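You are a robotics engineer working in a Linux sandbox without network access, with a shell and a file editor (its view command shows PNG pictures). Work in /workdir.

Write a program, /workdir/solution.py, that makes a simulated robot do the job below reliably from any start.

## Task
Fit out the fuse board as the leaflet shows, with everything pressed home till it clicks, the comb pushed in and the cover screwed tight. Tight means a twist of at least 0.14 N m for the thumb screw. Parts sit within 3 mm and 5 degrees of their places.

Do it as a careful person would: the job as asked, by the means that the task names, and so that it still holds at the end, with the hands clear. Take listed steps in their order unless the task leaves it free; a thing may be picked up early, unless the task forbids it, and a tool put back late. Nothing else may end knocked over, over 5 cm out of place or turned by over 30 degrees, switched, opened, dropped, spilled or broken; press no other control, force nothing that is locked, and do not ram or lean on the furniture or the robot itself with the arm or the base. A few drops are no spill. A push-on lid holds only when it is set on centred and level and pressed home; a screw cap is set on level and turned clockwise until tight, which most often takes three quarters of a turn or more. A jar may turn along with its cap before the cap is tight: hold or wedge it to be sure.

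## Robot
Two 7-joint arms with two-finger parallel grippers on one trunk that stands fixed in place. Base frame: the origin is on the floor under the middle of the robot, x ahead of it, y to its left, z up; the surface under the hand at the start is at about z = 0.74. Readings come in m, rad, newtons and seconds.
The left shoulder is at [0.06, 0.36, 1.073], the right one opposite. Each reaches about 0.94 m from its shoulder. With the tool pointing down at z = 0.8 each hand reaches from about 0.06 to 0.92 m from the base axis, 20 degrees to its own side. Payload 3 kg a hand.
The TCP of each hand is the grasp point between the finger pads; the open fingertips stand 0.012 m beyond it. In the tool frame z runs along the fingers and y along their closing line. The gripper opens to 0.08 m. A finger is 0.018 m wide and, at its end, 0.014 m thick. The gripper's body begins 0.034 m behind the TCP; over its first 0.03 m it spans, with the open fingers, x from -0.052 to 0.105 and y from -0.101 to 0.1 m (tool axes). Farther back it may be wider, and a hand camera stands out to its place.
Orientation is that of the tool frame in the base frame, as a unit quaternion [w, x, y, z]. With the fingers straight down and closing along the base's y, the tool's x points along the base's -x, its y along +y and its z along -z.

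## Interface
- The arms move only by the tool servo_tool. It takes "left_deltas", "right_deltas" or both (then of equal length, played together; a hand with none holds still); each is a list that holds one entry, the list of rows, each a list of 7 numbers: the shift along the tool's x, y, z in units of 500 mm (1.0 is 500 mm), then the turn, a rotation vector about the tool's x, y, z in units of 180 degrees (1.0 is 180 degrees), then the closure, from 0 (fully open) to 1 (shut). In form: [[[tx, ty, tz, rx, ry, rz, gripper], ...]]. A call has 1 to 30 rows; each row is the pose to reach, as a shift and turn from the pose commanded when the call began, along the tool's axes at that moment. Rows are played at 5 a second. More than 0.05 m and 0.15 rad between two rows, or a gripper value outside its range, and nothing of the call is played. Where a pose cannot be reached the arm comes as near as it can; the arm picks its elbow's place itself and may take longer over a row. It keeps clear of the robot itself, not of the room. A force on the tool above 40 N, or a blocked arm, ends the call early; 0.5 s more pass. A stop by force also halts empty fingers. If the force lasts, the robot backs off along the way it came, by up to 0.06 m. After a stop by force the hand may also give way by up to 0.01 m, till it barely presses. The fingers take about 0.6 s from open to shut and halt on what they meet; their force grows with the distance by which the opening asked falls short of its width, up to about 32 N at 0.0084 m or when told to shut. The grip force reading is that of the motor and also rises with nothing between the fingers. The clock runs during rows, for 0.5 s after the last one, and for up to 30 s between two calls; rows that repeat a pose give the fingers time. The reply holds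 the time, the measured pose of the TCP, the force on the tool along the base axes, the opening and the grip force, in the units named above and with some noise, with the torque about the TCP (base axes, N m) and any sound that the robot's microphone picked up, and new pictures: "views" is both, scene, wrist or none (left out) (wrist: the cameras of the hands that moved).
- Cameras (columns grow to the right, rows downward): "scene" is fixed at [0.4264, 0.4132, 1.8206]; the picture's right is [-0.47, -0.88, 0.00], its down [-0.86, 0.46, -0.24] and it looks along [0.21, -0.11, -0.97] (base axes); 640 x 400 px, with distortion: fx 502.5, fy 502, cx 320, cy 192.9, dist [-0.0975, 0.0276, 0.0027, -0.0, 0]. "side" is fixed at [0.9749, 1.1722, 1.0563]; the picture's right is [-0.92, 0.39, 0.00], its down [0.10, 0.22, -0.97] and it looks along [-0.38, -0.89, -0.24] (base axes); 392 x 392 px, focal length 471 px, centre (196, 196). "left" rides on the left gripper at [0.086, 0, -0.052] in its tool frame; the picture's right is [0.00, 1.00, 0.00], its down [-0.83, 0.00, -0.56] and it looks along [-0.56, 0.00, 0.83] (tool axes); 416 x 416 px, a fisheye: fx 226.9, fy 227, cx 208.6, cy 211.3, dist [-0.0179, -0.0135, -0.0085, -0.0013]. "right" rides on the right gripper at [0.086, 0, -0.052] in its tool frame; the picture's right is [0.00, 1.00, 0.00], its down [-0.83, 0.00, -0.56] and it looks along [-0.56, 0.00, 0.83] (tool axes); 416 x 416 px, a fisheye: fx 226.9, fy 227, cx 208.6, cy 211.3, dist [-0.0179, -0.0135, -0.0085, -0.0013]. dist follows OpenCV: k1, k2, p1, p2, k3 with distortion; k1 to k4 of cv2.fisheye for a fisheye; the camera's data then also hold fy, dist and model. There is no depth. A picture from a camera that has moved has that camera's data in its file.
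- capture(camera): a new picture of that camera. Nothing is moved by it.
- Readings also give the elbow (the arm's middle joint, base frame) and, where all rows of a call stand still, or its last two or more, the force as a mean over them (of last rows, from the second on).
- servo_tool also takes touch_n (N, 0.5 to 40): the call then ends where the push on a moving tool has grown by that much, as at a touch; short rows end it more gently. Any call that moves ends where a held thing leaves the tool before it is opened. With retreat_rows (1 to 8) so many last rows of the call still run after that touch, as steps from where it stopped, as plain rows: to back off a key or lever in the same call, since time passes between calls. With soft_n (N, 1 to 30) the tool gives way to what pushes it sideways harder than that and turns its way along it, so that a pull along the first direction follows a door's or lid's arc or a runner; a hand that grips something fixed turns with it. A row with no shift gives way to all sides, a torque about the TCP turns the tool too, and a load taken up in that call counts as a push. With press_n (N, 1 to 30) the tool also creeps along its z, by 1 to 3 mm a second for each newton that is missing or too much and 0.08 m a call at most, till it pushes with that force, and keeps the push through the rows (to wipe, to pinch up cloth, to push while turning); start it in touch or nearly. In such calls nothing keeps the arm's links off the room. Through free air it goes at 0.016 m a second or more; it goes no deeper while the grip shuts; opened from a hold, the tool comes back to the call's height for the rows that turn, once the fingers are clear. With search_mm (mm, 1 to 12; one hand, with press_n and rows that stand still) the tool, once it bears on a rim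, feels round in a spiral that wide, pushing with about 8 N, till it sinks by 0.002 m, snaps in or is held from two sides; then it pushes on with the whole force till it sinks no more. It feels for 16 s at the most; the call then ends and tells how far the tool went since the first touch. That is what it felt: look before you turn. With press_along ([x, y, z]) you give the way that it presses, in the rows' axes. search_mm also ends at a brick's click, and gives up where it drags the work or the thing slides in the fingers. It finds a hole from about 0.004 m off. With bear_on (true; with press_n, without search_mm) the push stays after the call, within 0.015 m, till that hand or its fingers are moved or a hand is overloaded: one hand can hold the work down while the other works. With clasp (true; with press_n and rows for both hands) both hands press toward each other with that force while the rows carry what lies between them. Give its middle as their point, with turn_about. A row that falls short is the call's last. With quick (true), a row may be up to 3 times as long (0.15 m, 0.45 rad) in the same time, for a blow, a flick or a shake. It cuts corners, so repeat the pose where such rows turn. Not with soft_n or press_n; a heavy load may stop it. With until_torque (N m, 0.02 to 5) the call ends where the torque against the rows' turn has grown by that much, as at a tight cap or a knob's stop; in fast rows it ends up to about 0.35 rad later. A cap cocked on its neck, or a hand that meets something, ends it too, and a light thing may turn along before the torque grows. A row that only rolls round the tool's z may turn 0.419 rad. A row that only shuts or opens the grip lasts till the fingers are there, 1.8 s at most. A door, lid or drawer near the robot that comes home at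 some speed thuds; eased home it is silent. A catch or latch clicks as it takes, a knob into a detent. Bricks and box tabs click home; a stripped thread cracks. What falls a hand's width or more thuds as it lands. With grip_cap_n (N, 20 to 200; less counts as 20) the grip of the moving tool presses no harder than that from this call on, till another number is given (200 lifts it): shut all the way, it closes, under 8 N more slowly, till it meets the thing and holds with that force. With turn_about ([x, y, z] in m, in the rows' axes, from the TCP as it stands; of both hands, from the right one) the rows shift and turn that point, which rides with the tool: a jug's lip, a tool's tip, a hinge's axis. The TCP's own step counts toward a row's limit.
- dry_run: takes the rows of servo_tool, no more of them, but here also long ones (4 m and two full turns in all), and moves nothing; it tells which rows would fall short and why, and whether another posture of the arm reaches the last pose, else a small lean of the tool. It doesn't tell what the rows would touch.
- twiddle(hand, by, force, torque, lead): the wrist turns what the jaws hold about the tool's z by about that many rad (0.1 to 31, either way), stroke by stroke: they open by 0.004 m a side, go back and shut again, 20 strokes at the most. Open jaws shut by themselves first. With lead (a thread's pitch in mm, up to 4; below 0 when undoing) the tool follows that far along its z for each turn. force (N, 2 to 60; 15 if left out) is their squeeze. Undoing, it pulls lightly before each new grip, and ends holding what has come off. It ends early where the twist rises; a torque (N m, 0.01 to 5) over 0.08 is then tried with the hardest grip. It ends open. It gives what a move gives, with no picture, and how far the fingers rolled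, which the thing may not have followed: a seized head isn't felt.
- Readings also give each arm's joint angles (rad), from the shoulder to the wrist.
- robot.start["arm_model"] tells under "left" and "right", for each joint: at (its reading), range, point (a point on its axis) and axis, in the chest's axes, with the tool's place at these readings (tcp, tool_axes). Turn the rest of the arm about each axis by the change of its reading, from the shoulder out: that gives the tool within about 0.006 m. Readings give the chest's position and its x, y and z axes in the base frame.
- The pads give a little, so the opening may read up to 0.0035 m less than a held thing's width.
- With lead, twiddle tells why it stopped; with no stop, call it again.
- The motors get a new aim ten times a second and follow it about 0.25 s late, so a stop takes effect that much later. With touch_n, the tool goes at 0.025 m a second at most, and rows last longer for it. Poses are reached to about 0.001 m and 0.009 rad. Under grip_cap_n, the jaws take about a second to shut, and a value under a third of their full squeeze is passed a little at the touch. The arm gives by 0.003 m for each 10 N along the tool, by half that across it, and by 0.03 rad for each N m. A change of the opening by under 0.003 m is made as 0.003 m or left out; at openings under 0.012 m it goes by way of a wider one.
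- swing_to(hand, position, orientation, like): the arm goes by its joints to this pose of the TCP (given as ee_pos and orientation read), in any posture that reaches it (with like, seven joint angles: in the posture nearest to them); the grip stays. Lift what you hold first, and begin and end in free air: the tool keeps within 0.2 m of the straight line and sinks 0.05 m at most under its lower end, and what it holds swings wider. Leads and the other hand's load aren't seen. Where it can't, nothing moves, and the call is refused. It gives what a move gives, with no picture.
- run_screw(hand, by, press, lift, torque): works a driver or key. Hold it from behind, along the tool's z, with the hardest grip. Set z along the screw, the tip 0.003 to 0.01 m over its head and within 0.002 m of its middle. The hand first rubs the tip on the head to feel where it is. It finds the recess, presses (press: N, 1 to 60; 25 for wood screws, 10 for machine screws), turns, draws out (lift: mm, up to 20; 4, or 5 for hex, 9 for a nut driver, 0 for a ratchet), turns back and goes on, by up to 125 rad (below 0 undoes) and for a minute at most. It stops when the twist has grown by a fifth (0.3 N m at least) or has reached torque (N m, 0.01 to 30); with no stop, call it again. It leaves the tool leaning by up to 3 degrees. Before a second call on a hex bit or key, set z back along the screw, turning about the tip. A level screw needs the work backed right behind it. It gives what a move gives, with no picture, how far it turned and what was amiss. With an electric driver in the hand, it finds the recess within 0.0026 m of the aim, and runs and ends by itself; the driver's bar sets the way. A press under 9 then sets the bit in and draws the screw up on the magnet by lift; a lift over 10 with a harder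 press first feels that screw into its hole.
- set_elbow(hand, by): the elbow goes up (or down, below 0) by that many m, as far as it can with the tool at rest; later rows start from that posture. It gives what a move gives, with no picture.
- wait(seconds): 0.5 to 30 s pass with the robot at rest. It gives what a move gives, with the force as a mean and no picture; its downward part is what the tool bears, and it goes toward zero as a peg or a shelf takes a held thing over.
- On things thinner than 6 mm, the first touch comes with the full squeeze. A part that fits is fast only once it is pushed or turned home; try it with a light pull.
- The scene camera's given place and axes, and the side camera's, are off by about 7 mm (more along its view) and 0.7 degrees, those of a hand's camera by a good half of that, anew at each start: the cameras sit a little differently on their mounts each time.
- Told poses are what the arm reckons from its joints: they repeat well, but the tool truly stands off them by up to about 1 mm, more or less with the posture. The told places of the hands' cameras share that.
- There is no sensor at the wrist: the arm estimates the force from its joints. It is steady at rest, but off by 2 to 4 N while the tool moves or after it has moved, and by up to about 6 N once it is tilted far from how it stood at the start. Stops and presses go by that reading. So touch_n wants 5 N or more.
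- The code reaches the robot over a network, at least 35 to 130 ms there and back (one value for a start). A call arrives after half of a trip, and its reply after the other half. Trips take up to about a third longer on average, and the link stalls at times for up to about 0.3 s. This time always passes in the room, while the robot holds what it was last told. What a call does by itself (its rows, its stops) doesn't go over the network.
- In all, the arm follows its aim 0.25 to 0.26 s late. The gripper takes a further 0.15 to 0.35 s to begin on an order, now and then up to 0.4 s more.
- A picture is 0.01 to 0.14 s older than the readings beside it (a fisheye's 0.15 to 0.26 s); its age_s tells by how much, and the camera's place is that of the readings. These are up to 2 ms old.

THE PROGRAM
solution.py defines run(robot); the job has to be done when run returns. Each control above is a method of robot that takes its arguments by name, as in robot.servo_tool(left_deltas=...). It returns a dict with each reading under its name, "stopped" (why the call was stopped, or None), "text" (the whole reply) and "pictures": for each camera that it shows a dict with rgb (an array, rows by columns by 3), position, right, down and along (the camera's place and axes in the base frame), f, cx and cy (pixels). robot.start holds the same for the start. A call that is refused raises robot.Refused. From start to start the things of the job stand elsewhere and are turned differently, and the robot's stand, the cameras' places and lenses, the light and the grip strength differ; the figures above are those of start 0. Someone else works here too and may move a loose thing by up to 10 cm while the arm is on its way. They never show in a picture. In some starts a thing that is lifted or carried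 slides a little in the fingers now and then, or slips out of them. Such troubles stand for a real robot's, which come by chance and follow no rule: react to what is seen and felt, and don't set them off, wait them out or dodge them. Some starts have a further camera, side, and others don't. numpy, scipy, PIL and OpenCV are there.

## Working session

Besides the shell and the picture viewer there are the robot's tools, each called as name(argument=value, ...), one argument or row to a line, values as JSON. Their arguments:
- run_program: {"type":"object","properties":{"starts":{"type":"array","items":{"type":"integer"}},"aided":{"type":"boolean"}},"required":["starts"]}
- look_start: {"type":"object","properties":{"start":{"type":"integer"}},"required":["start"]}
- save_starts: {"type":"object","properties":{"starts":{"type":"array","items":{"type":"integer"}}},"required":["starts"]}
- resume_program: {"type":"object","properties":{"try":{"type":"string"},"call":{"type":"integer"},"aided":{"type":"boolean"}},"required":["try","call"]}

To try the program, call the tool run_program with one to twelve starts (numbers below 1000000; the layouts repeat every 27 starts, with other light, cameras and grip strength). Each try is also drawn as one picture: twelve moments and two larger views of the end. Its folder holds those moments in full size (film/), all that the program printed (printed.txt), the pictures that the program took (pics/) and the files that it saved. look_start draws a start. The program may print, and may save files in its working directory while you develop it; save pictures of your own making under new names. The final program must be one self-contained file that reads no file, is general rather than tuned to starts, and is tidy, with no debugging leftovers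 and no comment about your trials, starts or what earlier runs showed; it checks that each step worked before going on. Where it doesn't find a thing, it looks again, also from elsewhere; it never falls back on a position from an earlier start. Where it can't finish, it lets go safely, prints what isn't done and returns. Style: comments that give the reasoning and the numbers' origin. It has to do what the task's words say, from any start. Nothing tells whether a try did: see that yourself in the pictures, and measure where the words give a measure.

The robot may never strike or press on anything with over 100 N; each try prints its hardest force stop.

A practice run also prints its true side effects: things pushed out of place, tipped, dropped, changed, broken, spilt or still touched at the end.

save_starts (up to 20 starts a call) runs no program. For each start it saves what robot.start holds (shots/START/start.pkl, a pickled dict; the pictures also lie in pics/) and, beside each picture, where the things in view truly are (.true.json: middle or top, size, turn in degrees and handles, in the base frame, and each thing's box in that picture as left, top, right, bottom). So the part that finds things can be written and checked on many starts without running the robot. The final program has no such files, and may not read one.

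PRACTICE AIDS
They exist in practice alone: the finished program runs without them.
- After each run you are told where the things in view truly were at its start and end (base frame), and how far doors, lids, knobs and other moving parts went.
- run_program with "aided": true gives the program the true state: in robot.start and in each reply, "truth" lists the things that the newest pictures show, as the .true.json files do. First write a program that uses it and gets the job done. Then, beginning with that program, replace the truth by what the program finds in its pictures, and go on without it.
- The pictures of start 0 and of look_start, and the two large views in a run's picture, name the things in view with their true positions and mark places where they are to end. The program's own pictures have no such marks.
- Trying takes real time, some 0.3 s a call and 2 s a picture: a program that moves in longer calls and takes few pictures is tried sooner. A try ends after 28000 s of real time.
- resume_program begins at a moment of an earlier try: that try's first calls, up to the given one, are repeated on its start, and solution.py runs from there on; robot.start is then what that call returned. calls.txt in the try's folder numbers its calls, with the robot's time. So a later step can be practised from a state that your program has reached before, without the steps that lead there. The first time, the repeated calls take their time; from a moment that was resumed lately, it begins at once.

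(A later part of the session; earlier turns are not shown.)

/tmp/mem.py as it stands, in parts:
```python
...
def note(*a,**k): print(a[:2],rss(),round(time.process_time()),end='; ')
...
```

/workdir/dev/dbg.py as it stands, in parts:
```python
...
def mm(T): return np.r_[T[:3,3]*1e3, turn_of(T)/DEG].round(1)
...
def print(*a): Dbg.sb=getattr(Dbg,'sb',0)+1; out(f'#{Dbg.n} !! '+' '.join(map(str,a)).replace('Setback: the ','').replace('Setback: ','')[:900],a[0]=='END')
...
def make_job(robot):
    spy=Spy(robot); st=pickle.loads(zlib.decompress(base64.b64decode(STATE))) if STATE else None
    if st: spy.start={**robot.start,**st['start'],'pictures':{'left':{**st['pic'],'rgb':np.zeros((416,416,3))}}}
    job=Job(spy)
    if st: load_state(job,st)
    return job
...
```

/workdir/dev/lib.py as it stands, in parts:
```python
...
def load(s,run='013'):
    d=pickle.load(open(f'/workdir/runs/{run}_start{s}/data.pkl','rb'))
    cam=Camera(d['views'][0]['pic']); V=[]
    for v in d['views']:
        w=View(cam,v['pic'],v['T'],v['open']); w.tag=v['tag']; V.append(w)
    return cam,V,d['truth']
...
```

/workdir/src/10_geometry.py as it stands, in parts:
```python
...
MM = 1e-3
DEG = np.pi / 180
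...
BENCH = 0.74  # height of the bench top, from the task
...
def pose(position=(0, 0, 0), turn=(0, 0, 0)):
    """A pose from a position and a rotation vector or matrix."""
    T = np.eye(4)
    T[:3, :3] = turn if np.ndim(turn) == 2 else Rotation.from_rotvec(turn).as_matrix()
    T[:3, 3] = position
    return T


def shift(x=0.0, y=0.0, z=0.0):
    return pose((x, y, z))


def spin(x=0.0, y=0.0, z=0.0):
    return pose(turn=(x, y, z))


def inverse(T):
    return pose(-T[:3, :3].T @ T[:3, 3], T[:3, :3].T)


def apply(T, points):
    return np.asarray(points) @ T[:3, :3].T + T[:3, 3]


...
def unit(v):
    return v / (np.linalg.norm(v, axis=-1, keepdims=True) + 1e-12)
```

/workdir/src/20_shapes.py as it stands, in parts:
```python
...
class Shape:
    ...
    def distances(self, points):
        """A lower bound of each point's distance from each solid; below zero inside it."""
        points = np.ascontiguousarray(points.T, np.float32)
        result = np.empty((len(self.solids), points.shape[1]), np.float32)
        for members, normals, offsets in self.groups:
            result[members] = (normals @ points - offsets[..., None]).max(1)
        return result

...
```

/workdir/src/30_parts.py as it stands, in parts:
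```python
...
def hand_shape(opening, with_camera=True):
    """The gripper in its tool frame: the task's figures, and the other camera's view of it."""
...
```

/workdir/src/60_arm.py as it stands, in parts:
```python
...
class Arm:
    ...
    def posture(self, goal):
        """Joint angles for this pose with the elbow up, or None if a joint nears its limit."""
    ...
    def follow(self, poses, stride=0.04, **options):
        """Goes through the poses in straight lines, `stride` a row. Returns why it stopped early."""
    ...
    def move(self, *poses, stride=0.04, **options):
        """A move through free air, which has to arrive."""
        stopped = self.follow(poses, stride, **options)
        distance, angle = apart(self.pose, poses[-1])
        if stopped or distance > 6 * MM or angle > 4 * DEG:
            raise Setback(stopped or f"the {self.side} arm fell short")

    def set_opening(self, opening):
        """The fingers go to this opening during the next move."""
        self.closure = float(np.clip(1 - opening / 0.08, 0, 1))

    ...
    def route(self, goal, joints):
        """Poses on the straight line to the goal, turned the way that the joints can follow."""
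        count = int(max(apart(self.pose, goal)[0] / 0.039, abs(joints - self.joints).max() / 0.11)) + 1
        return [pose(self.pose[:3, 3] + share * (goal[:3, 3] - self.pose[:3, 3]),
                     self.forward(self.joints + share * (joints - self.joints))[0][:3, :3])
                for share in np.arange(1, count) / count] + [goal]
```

```bash
cd /workdir; cat dev/mk.py dev/m6.py dev/m1.py dev/m5.py; cat dev/dbg.py; cat dev/off.py; cat /tmp/ed.py; python - <<'E'
import pickle
s=pickle.load(open('shots/0/start.pkl','rb'))
for k in ('left','right'): print(k, s['arm_model'][k]['range'], s['arm_model'][k]['axis'])
E
```

```text
import sys,glob,base64,zlib,pickle
# mk.py main.py [run_start state]
txt=''.join(open(f).read() for f in sorted(glob.glob('src/[1-8]*.py')))+open('dev/dbg.py').read()
st=''
if len(sys.argv)>2:
    d=glob.glob(f'runs/{sys.argv[2]}*')[0]; raw=open(f'{d}/state_{sys.argv[3]}.pkl','rb').read(); st=base64.b64encode(zlib.compress(raw)).decode()
    n=pickle.loads(raw)['n']; calls=open(f'{d}/calls.txt').read().split('\n'); print(d,'state at',n,[c for c in calls if c and abs(int(c.split()[0])-n)<2])
txt+=f'STATE={st!r}\n'+open(sys.argv[1]).read()
open('solution.py','w').write(txt); compile(txt,'s','exec')
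GROUPS=[range(0,6),range(6,13),range(13,20)]
def setup(job):
    global STEPS; STEPS=16
    def tighten(screw): note('skip tighten')
    job.tighten=tighten
    seed=int(abs(np.array(job.robot.start['left_ee_pos'])@[1e4,1e5,1e6]))
    rng=np.random.default_rng(seed); todo=set(GROUPS[GROUP if GROUP is not None else seed%3]); note('GROUP',sorted(todo))
    arm=job.arm; move=arm.move
    def dropping(*poses,**k):
        part=job.held
        if part and job.parts.index(part) in todo and len(poses)>3:
            todo.discard(job.parts.index(part))
            share=0 if rng.uniform()<0.2 else rng.uniform(0.3,1.1)
            way=list(poses[:int(len(poses)*share)]) or [arm.pose]
            if len(way)>4: move(*way[:-4]); way=way[-4:]
            way=[way[0]]*(4-len(way))+way+[way[-1]]
            rows=[[*(D[:3,3]/0.5).tolist(),*(turn_of(D)/np.pi).tolist(),arm.closure if i<2 else max(0,1-(arm.opening+0.02)/0.08)] for i,D in enumerate(inverse(arm.pose)@T for T in way)]
            try: arm.read(job.robot.servo_tool(left_deltas=[rows]))
            except job.robot.Refused as e: note('refused',e); arm.grip(0.08)
            note('DROP',part.name,share=share,box=mm(inverse(job.box.pose)@arm.pose@job.in_hand)[:3])
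            arm.grip(0); raise Setback('dropped on purpose')
        return move(*poses,**k)
    arm.move=dropping
GROUP=None
def setup(job): pass
def setup(job):
    # no tightening
    def tighten(screw): note('skip tighten')
    job.tighten=tighten

# ---- development only
import pickle, time, traceback, base64, zlib, builtins
np.set_printoptions(precision=1, suppress=True, linewidth=220)
class Dbg: robot=None; truth=[]; n=0; k=0; clock=0; log=None; t0=time.time(); snaps=True; part=''
def mm(T): return np.r_[T[:3,3]*1e3, turn_of(T)/DEG].round(1)
def out(line,show=False):
    if Dbg.log is None: Dbg.log=open('log.txt','w')
    Dbg.log.write(line+'\n'); Dbg.log.flush()
    if show: builtins.print(line)
def print(*a): Dbg.sb=getattr(Dbg,'sb',0)+1; out(f'#{Dbg.n} !! '+' '.join(map(str,a)).replace('Setback: the ','').replace('Setback: ','')[:900],a[0]=='END')
def note(*a,show=False,save=None,**k):
    out(f'#{Dbg.n} '+' '.join(map(str,a))+' '+' '.join(f'{n}={round(float(v),2) if isinstance(v,(float,np.floating)) else v}' for n,v in k.items()),show)
    if save: save_state(save,str(sum(p.home for p in save.parts)))
def snap(views,shape,T,others=(),count=1,k=2):
    for view in views[-count:]:
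        im=cv2.resize(view.rgb[...,::-1].astype(np.uint8),None,fx=k,fy=k,interpolation=cv2.INTER_CUBIC)
        e=Edges(view,shape,T,others)
        if len(e.points):
            o,w,_=e.measure(T,2)
            for p,oo,ww in zip(view.camera.pixels(apply(inverse(view.pose)@T,e.points)),o,w):
                cv2.circle(im,tuple(int(x) for x in ((p+.5)*k-.5)*8),5,(0,255,0) if ww>.2 and abs(oo)<1 else (255,0,255),-1,cv2.LINE_AA,3)
        Dbg.k+=1; cv2.imwrite(f'fit_{Dbg.n:04d}_{Dbg.k:03d}.jpg',im[::-1,::-1],[cv2.IMWRITE_JPEG_QUALITY,85])
def keep(job,views,point):
    st=state_of(job); st['views']=[dict(rgb=v.rgb.astype(np.uint8),told=v.told,tool=v.body[0][1],opening=job.arm.opening) for v in views]; st['point']=point; st['truth']=Dbg.truth
    pickle.dump(st,open(f'review_{Dbg.n:04d}.pkl','wb'))
class Spy:
    def __init__(s,robot): s.r=robot; s.start=robot.start; s.Refused=robot.Refused; Dbg.truth=robot.start.get('truth',[])
    def __getattr__(s,name):
        f=getattr(s.r,name)
        def call(**k):
            r=f(**k); Dbg.n+=1
            if r.get('pictures') and 'truth' in r: Dbg.truth=r['truth']
            if 'clock' in r:
                Dbg.clock=r['clock']
                side='right' if 'right_deltas' in k or k.get('hand')=='right' else 'left'
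                extra=[l[:150] for l in r['text'].split('\n') if l and not l.startswith(('left_','right_','chest','left j','right j','clock'))]
                extra=[l.replace('the force on the tool changed by as much as was asked','TOUCH')[:(36 if 'changed by' in l else 110)].replace('stopped in row','row').replace('(left hand)','') for l in extra]
                out(f"   {Dbg.n} {name[:5]} {side[0]} t{r['clock']:.0f} {' '.join(f'{a}={b}' for a,b in k.items() if 'deltas' not in a and a not in ('press_along','hand','soft_n'))} p{np.array(r[side+'_ee_pos'])*1e3} f{np.array(r.get(side+'_mean force',r[side+'_force']))} o{r[side+'_opening']*1e3:.1f} {extra or ''}")
            return r
        return call
def state_of(job):
    return dict(start={k:v for k,v in job.robot.start.items() if k in ('arm_model','chest position','chest axes')},pic={k:v for k,v in job.robot.start['pictures']['left'].items() if k in ('f','fy','cx','cy','dist')},n=Dbg.n,err=job.camera.error,gain=job.camera.gain,bench=None if job.bench is None else dict(job.bench.__dict__),
      things=[(t.pose,t.guess,getattr(t,'home',None)) for t in (job.box,job.leaflet,job.rack,*job.parts)],closure=job.arm.closure,held=job.parts.index(job.held) if job.held else None,in_hand=job.in_hand)
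def save_state(job,name):
    pickle.dump(state_of(job),open(f'state_{name}.pkl','wb')); note('STATE',name,real=time.time()-Dbg.t0)
def load_state(job,st):
    Dbg.n=st['n']; job.camera.error=st['err']; job.camera.gain=st['gain']; job.arm.closure=st['closure']
    job.bench=Bench.__new__(Bench); job.bench.__dict__.update(st['bench'])
    for t,(T,l,h) in zip((job.box,job.leaflet,job.rack,*job.parts),st['things']):
        t.pose,t.guess=T,(l if np.ndim(l)!=1 else shift(*(l-t.shape.middle)))
        if h: t.join_box()
    if st['held'] is not None: job.held,job.in_hand=job.parts[st['held']],st['in_hand']
def make_job(robot):
    spy=Spy(robot); st=pickle.loads(zlib.decompress(base64.b64decode(STATE))) if STATE else None
    if st: spy.start={**robot.start,**st['start'],'pictures':{'left':{**st['pic'],'rgb':np.zeros((416,416,3))}}}
    job=Job(spy)
    if st: load_state(job,st)
    return job
def run(robot):
    job=make_job(robot)
    try:
        setup(job); job.work(); job.stand_clear()
    except Exception: print(traceback.format_exc()[-900:].replace('\n',' | '))
    left=[p.name for p in job.parts if not p.home]
    print('END', left[:1], f'real {time.time()-Dbg.t0:.0f} setbacks',getattr(Dbg,'sb',0))
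# offline helpers
import sys,glob,json,pickle,time
for _f in sorted(glob.glob('/workdir/src/[1-8]*.py')): exec(compile(open(_f).read(),_f,'exec'))
STATE=''
exec(open('/workdir/dev/dbg.py').read())
import builtins; print=builtins.print
def out(line,show=False):
    if VERBOSE: builtins.print(line)
VERBOSE=False
def snap(*a,**k): pass
def keep(*a): pass
sys.path.insert(0,'/workdir/dev')
from mont import mont
STARTS=[0,1,2,3,4,5,8,11,13,16,17,21]
class Fake:
    Refused=KeyError
    def __init__(s,n=0): s.start=pickle.load(open(f'/workdir/shots/{n}/start.pkl','rb'))
def job_from(path):
    st=pickle.load(open(path,'rb')); r=Fake(); r.start={**r.start,**st['start'],'pictures':{'left':{**st['pic'],'rgb':np.zeros((416,416,3))}}}
    job=Job(r); load_state(job,st)
    V=[View(job.camera,dict(rgb=v['rgb'],position=v['told'][:3,3],right=v['told'][:3,0],down=v['told'][:3,1],along=v['told'][:3,2]),[(hand_shape(round(v['opening']/MM),False),v['tool'])]) for v in st.get('views',[])]
    return job,V,st
def draw(view,things,others=(),k=2):
    im=cv2.resize(view.rgb[...,::-1].astype(np.uint8),None,fx=k,fy=k,interpolation=cv2.INTER_CUBIC)
    for i,(s,T) in enumerate(things):
        e=Edges(view,s,T,things[:i]+things[i+1:]+list(others))
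        if not len(e.points): continue
        o,w,_=e.measure(T,2)
        for p,oo,ww in zip(view.camera.pixels(apply(inverse(view.pose)@T,e.points)),o,w):
            cv2.circle(im,tuple(int(x) for x in ((p+.5)*k-.5)*8),5,(0,255,0) if ww>.2 and abs(oo)<1 else (255,0,255),-1,cv2.LINE_AA,3)
    return im[::-1,::-1].copy()
def pic_views(d,cam,first=0,last=9999,opening=80):
    """views from a run's pics folder"""
    V=[]
    for f in sorted(glob.glob(f'{d}/pics/*_left.json'),key=lambda x:int(x.split('/')[-1].split('_')[0])):
        n=int(f.split('/')[-1].split('_')[0])
        if not first<=n<=last: continue
        j=json.load(open(f)); j['rgb']=cv2.imread(f[:-5]+'.png')[...,::-1]
        told=pose(j['position'],np.transpose([j['right'],j['down'],j['along']]))
        seat=pose((0.086,0,-0.052),np.transpose([[0,1,0],[-0.829,0,-0.559],[-0.559,0,0.829]]))
        v=View(cam,j,[(hand_shape(opening,False),told@inverse(seat))]); v.n=n; V.append(v)
    return V
def sub(p,a,b,n=1):
    s=open(p).read(); assert s.count(a)>=1,(p,a); open(p,'w').write(s.replace(a,b) if n==0 else s.replace(a,b,n))
def between(p,a,b,new):
    s=open(p).read(); i=s.index(a); j=len(s) if b is None else s.index(b,i); open(p,'w').write(s[:i]+new+s[j:])
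left [[-2.86234, 2.86234], [-1.72788, 1.72788], [-2.86234, 2.86234], [0.10472, 3.03687], [-2.86234, 2.86234], [-0.57596, 3.12414], [-3.64774, 2.07694]] [[0.0, 0.0, -1.0], [-0.3319, 0.9433, 0.0], [0.2423, 0.0852, -0.9664], [-0.309, 0.951, 0.0064], [-0.7723, -0.2548, 0.582], [-0.3134, 0.9496, -0.0001], [-0.0003, 0.0, 1.0]]
right [[-2.86234, 2.86234], [-1.72788, 1.72788], [-2.86234, 2.86234], [0.10472, 3.03687], [-2.86234, 2.86234], [-0.57596, 3.12414], [-3.64774, 2.07694]] [[0.0, 0.0, 1.0], [-0.4372, 0.8993, 0.0], [0.357, 0.1736, 0.9178], [-0.5066, 0.8615, 0.0341], [0.7519, 0.4608, -0.4714], [-0.5224, 0.8527, 0.0004], [-0.0005, 0.0002, -1.0]]
```

```bash
cd /workdir; cat dev/p1.py dev/map.py dev/ev.sh dev/lg.sh; ls runs | tail -15; du -sh runs; df -h . | tail -1
```

```text
# offline planner over the saved layouts
exec(open('dev/off.py').read())
def layout(s):
    job=Job(Fake()); e,g,Ts=pickle.load(open(f'/tmp/found{s}.pkl','rb'))
    job.box.pose,job.leaflet.pose,cv,job.rack.pose=Ts[:4]; P=job.parts
    idx={4:4,5:5,6:6,7:7,8:10,9:11,10:8,11:9,0:12,1:13,12:14,2:15,3:16,14:17,15:18}
    for k,i in idx.items(): P[k].pose=Ts[i]
    P[13].pose=cv
    for p,x in zip(P[16:],RACK_HOLES): p.pose=job.rack.pose@shift(x*MM,0,6*MM)
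    b=Bench.__new__(Bench); b.low=job.box.pose[:2,3]-b.STEP*b.SIZE/2
    cells=np.indices((b.SIZE,)*2).reshape(2,-1).T*b.STEP+b.low; b.points=np.c_[cells,np.full(len(cells),BENCH)]
    b.frame=job.box.pose@shift(0,-0.03); b.halves=np.array([0.55,0.36]); b.room=b.margin(b.points); job.bench=b
    return job
if __name__=='__main__':
  for s in [int(a) for a in sys.argv[1:]]:
    job=layout(s); o=f'start {s}: room {job.turning_room(job.box.pose)*1e3:.0f} '
    for p in job.parts:
        t0=time.time()
        if isinstance(p,Screw) and job.turning_room(job.box.pose)<8*MM:
            box=job.box; others = Relief(job.solids(box), 3 * MM)
            steps = sorted((shift_mm(x, y) for x, y in itertools.product(range(-150, 151, 5), repeat=2)), key=lambda T: np.linalg.norm(T[:2, 3]))
            step = next((T for T in steps if job.turning_room(T @ box.pose) > 18 * MM and others.headroom(box.shape, box.pose[:3, :3], (T @ box.pose)[None, :3, 3])[0] > -MM), None)
            o+=f'[slide {None if step is None else mm(step)[:2]} {time.time()-t0:.0f}s] '
            if step is not None: box.pose=step@box.pose
        t0=time.time()
        h=job.easiest([p]+[q for q in job.known(p) if q.loose and q.kind==p.kind]); dt=time.time()-t0
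        if h:
            job.held,job.in_hand,job.arm.opening=p,inverse(h.grasp),h.width-MM
            T=job.best_target(seats(p)); job.held=None; job.arm.opening=0.08
            lean=round(np.arccos(min(1,-h.grasp[2,2]))/DEG)
            tip=None if T is None else round(np.arccos(min(1,abs(T[2,2])))/DEG)
            if h.blocker or dt>4 or h.cost>3 or lean or tip!=0: o+=f"[{p.name[:5]}{p.name[-2:]} c{h.cost:.1f} {(h.grasp[:3,3]*1e3).round().astype(int)} l{lean} tip{tip} w{round(h.width*1e3)} B{h.blocker and h.blocker.name} {dt:.0f}s] "
        else: o+=f'[{p.name} NONE {dt:.0f}s] '
        p.join_box()
    print(o,flush=True)
exec(open('dev/off.py').read())
def chart(job,marks=()):
    b=job.bench; R=Relief(job.solids(),0.5*MM)
    xs=np.arange(0.1,1.2,0.0025); ys=np.arange(-0.5,0.95,0.0025)
    P=np.stack(np.meshgrid(xs,ys,indexing='ij'),-1).reshape(-1,2); P=np.c_[P,np.full(len(P),BENCH)]
    h=R.at(P).reshape(len(xs),-1); ij=np.clip(np.rint((P[:,:2]-b.low)/b.STEP).astype(int),0,b.SIZE-1)
    room=b.room.reshape(b.SIZE,-1)[ij[:,0],ij[:,1]].reshape(h.shape); m=b.margin(P).reshape(h.shape)
    im=np.full(h.shape+(3,),60,np.uint8); im[m>0]=(60,60,160); im[room>0]=(120,170,200); im[h>0]=np.clip(255-h[h>0,None]*1500,0,255)*(1,0.8,0.6)
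    px=lambda p:(int((p[1]+0.5)/0.0025),int((p[0]-0.1)/0.0025))
    for r in (0.35,0.8): cv2.circle(im,px(job.arm.points[0]),int(r/0.0025),(0,255,0),1)
    cv2.circle(im,px(job.helper.points[0]),int(0.8/0.0025),(255,0,255),1)
    for p in marks: cv2.circle(im,px(p),4,(0,0,255),-1)
    return im[::-1,::-1].copy()
if __name__=='__main__':
    ims=[]
    for f in sys.argv[1:]:
        job,V,st=job_from(glob.glob(f'runs/{f}')[0]); p=job.parts[7]
        ims.append(chart(job,free_spots(job,p,p.middle())))
    cv2.imwrite('/tmp/a.png',np.hstack(ims))
#!/bin/bash
# ev.sh run from to : events only
W=400 dev/lg.sh $1 $2 $3 | grep -v -E "measure|review |STATE|found [a-z]+ |^#[0-9]+ hold |HOME|gripped|pressed clicked=True|lowered proud=-?[01]\." | python3 -c "
import sys,re
for l in sys.stdin:
    l=l.strip()
    if ' seek ' in l:
        f=re.findall(r'\((-?[\d.]+), \[([^\]]*)\]',l); b=max(f,key=lambda x:float(x[0])) if f else ('','')
        l=l.split('found=')[0]+' '.join(x[0] for x in f)+' ['+b[1]+']'
    l=re.sub(r'(\d)\.\d\b(?=[ ,\]])',r'\1',l) if 'seek' not in l else re.sub(r'(\d\d)\.\d\b',r'\1',l)
    l=re.sub(r'(\d)\. ',r'\1 ',l).replace(' ,',',').replace(', ',' ').replace('blanking ','').replace('breaker','brk').replace('hold=','').replace(' None)',')')
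    print(l[:${W:-120}])
"
#!/bin/bash
# lg.sh run from to [all]
d=$(ls -d runs/$1* | head -1)
awk -v a=$2 -v b=$3 -v all=$4 '{n=$1; sub("#","",n); if (n+0>=a && n+0<=b && (all!="" || substr($0,1,1)=="#")) print}' $d/log.txt | sed -E 's/np\.float(64|32)\(([^)]*)\)/\2/g; s/array\(//g; s/ +/ /g; s/\[ /[/g; s/-?0\.([] ,])/0\1/g; s/merit=/m/; s/edges=/e/; s/moved=//' | cut -c1-${W:-170}
023_start5
023_start6
023_start9
024_start10
024_start12
024_start14
024_start15
024_start18
024_start20
024_start21
024_start22
024_start23
024_start6
024_start7
024_start9
1.9G	runs
/dev/vda        252G  3.8G   78G   5% /
```

```bash
cd /workdir; cat > dev/h1.py <<'E'
def gap(a,A,b,B):
    return min(s.distances(apply(inverse(T)@X,np.r_[o.points,o.corners])).min() for s,T,o,X in ((a,A,b,B),(b,B,a,A)))
def meeting(L,R,spot):
    down,across=unit(L[:3,2]+R[:3,2]),unit(R[:3,2]-L[:3,2])
    axes=np.array([np.cross(across,-down),across,-down])
    return pose(spot,axes)@shift(*-(L[:3,3]+R[:3,3])/2)
def run(robot):
    job=make_job(robot); l,r=job.arm,job.helper
    for arm in (r,l): arm.move(shift(z=BENCH+0.35-arm.pose[2,3])@arm.pose)
    hand=hand_shape(30)
    for name,angle,rl,rr in (('par90',90,0,0),('perp90',90,0,90),('perp110',110,0,90),('both110',110,90,90),('cam',100,180,90),('opp150',150,0,90)):
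        L=spin(y=angle/2*DEG)@spin(z=rl*DEG)@spin(z=np.pi); R=spin(y=-angle/2*DEG)@spin(z=rr*DEG)
        T=meeting(L,R,(0.5,-0.03,1.06)); L,R=T@L,T@R
        d=next(d for d in range(120,-30,-1) if gap(hand,L@shift(z=-d*MM),hand,R@shift(z=-d*MM))<2*MM)+1
        js=[a.posture(X@shift(z=-(d+80)*MM)) for a,X in ((l,L),(r,R))]
        note(name,'d',d,[None if j is None else j.round(2).tolist() for j in js],show=True)
        if any(j is None for j in js): continue
        try:
            for a,X,j in zip((l,r),(L,R),js):
                a.set_opening(0.03); a.move(*a.route(X@shift(z=-(d+80)*MM),j))
            l.move(L@shift(z=-d*MM))
            for e in (40,20,10,5,0):
                s=r.follow([R@shift(z=-(d+e)*MM)],touch_n=6)
                note('  e',e,'gap',round(gap(hand,l.pose,hand,r.pose)*1e3,1),'short',mm(inverse(r.pose)@R@shift(z=-(d+e)*MM)),s,show=bool(s) or e==0)
                if s: break
            robot.capture(camera='left'); robot.capture(camera='scene')
        except (Setback,robot.Refused) as e: note('ERR',e,show=True)
        for a in (r,l): a.follow([a.pose@shift(z=-0.12)])
E
python dev/mk.py dev/h1.py
```

```text
(no output)
```

run_program(
  starts=[0],
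)

```text
start 0: the program ran to its end; ended at 122 s after 79 calls; force stops 0; side effects: none; picture: runs/025_start0/film.png
truly, at the start (base frame, m): fuse board box middle [0.682, 0.244, 0.771], turned -140.0 degrees; comb busbar middle [0.517, 0.317, 0.748], turned -125.0 degrees; cable entry plate middle [0.564, 0.456, 0.753], turned -135.0 degrees; cable entry plate middle [0.584, 0.407, 0.753], turned -134.0 degrees; fuse board cover middle [0.914, 0.468, 0.763], turned -132.0 degrees; red main switch middle [0.603, -0.042, 0.778], turned -117.0 degrees; blue residual current switch middle [0.571, 0.091, 0.778], turned -140.0 degrees; yellow twenty-five amp breaker middle [0.425, 0.068, 0.778], turned -129.0 degrees; blue twenty amp breaker middle [0.502, 0.18, 0.778], turned -132.0 degrees; grey sixteen amp breaker middle [0.389, -0.031, 0.778], turned -149.0 degrees; grey sixteen amp breaker middle [0.473, 0.157, 0.778], turned -135.0 degrees; red ten amp breaker middle [0.515, 0.044, 0.778], turned -134.0 degrees; green six amp breaker middle [0.51, -0.071, 0.778], turned -169.0 degrees; blue neutral bar middle [0.379, 0.27, 0.752], turned -134.0 degrees; green earth bar middle [0.318, 0.084, 0.752], turned -106.0 degrees; blanking plug middle [0.67, 0.487, 0.748], turned -116.0 degrees
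truly, at the end (base frame, m): fuse board box middle [0.682, 0.244, 0.771], turned -140.0 degrees; comb busbar middle [0.517, 0.317, 0.748], turned -125.0 degrees; cable entry plate middle [0.564, 0.456, 0.753], turned -135.0 degrees; cable entry plate middle [0.584, 0.407, 0.753], turned -134.0 degrees; fuse board cover middle [0.914, 0.468, 0.763], turned -132.0 degrees; red main switch middle [0.603, -0.042, 0.778], turned -117.0 degrees; blue residual current switch middle [0.571, 0.091, 0.778], turned -140.0 degrees; yellow twenty-five amp breaker middle [0.425, 0.068, 0.778], turned -129.0 degrees; blue twenty amp breaker middle [0.502, 0.18, 0.778], turned -132.0 degrees; grey sixteen amp breaker middle [0.389, -0.031, 0.778], turned -149.0 degrees; grey sixteen amp breaker middle [0.473, 0.157, 0.778], turned -135.0 degrees; red ten amp breaker middle [0.515, 0.044, 0.778], turned -134.0 degrees; green six amp breaker middle [0.51, -0.071, 0.778], turned -169.0 degrees; blue neutral bar middle [0.379, 0.27, 0.752], turned -134.0 degrees; green earth bar middle [0.318, 0.084, 0.752], turned -106.0 degrees; blanking plug middle [0.67, 0.487, 0.748], turned -116.0 degrees
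#2 par90 d 24 [[0.46, -0.2, 0.0, 2.28, 0.94, 0.9, -1.66], [0.33, -0.27, -0.0, 2.33, 0.92, 1.0, -1.73]] 
#12   e 0 gap 3.2 short [ 0.1  0.2  0.1 -0.1  0.1 -0.1] None 
#14 perp90 d 21 [[0.46, -0.2, 0.0, 2.28, 0.94, 0.9, -1.66], [0.33, -0.26, -0.0, 2.33, 0.92, 1.0, -0.16]] 
#22   e 0 gap 1.6 short [ 0.2  0.  -0.5  0.2  0.1  0.1] None 
#24 perp110 d 4 [[0.44, -0.16, 0.0, 2.33, 1.21, 0.91, -1.9], [0.3, -0.22, -0.0, 2.39, 1.16, 1.02, -0.38]] 
#32   e 0 gap 2.6 short [-0.4 -0.5  0.   0.   0.2 -0. ] None 
#34 both110 d 39 [[0.37, -0.22, -0.0, 2.34, 1.16, 0.99, -3.45], [0.23, -0.27, -0.01, 2.38, 1.11, 1.1, -0.36]] 
#42   e 0 gap 1.1 short [ 0.1  0.2 -0.1 -0.5 -0.4  0. ] None 
#44 cam d 45 [[0.39, -0.24, -0.0, 2.31, 1.03, 0.97, 1.38], [0.25, -0.29, -0.01, 2.35, 1.0, 1.08, -0.25]] 
#54   e 0 gap 3.2 short [-0.8 -0.3  0.1  0.1 -0.5  0. ] None 
#56 opp150 d -3 [[0.33, -0.07, 0.0, 2.4, 1.61, 1.15, -2.29], [0.19, -0.11, -0.0, 2.45, 1.5, 1.26, -0.73]] 
#65   e 0 gap 2.3 short [-0.2  0.4 -0.2 -0.1  0.2 -0. ] None
```

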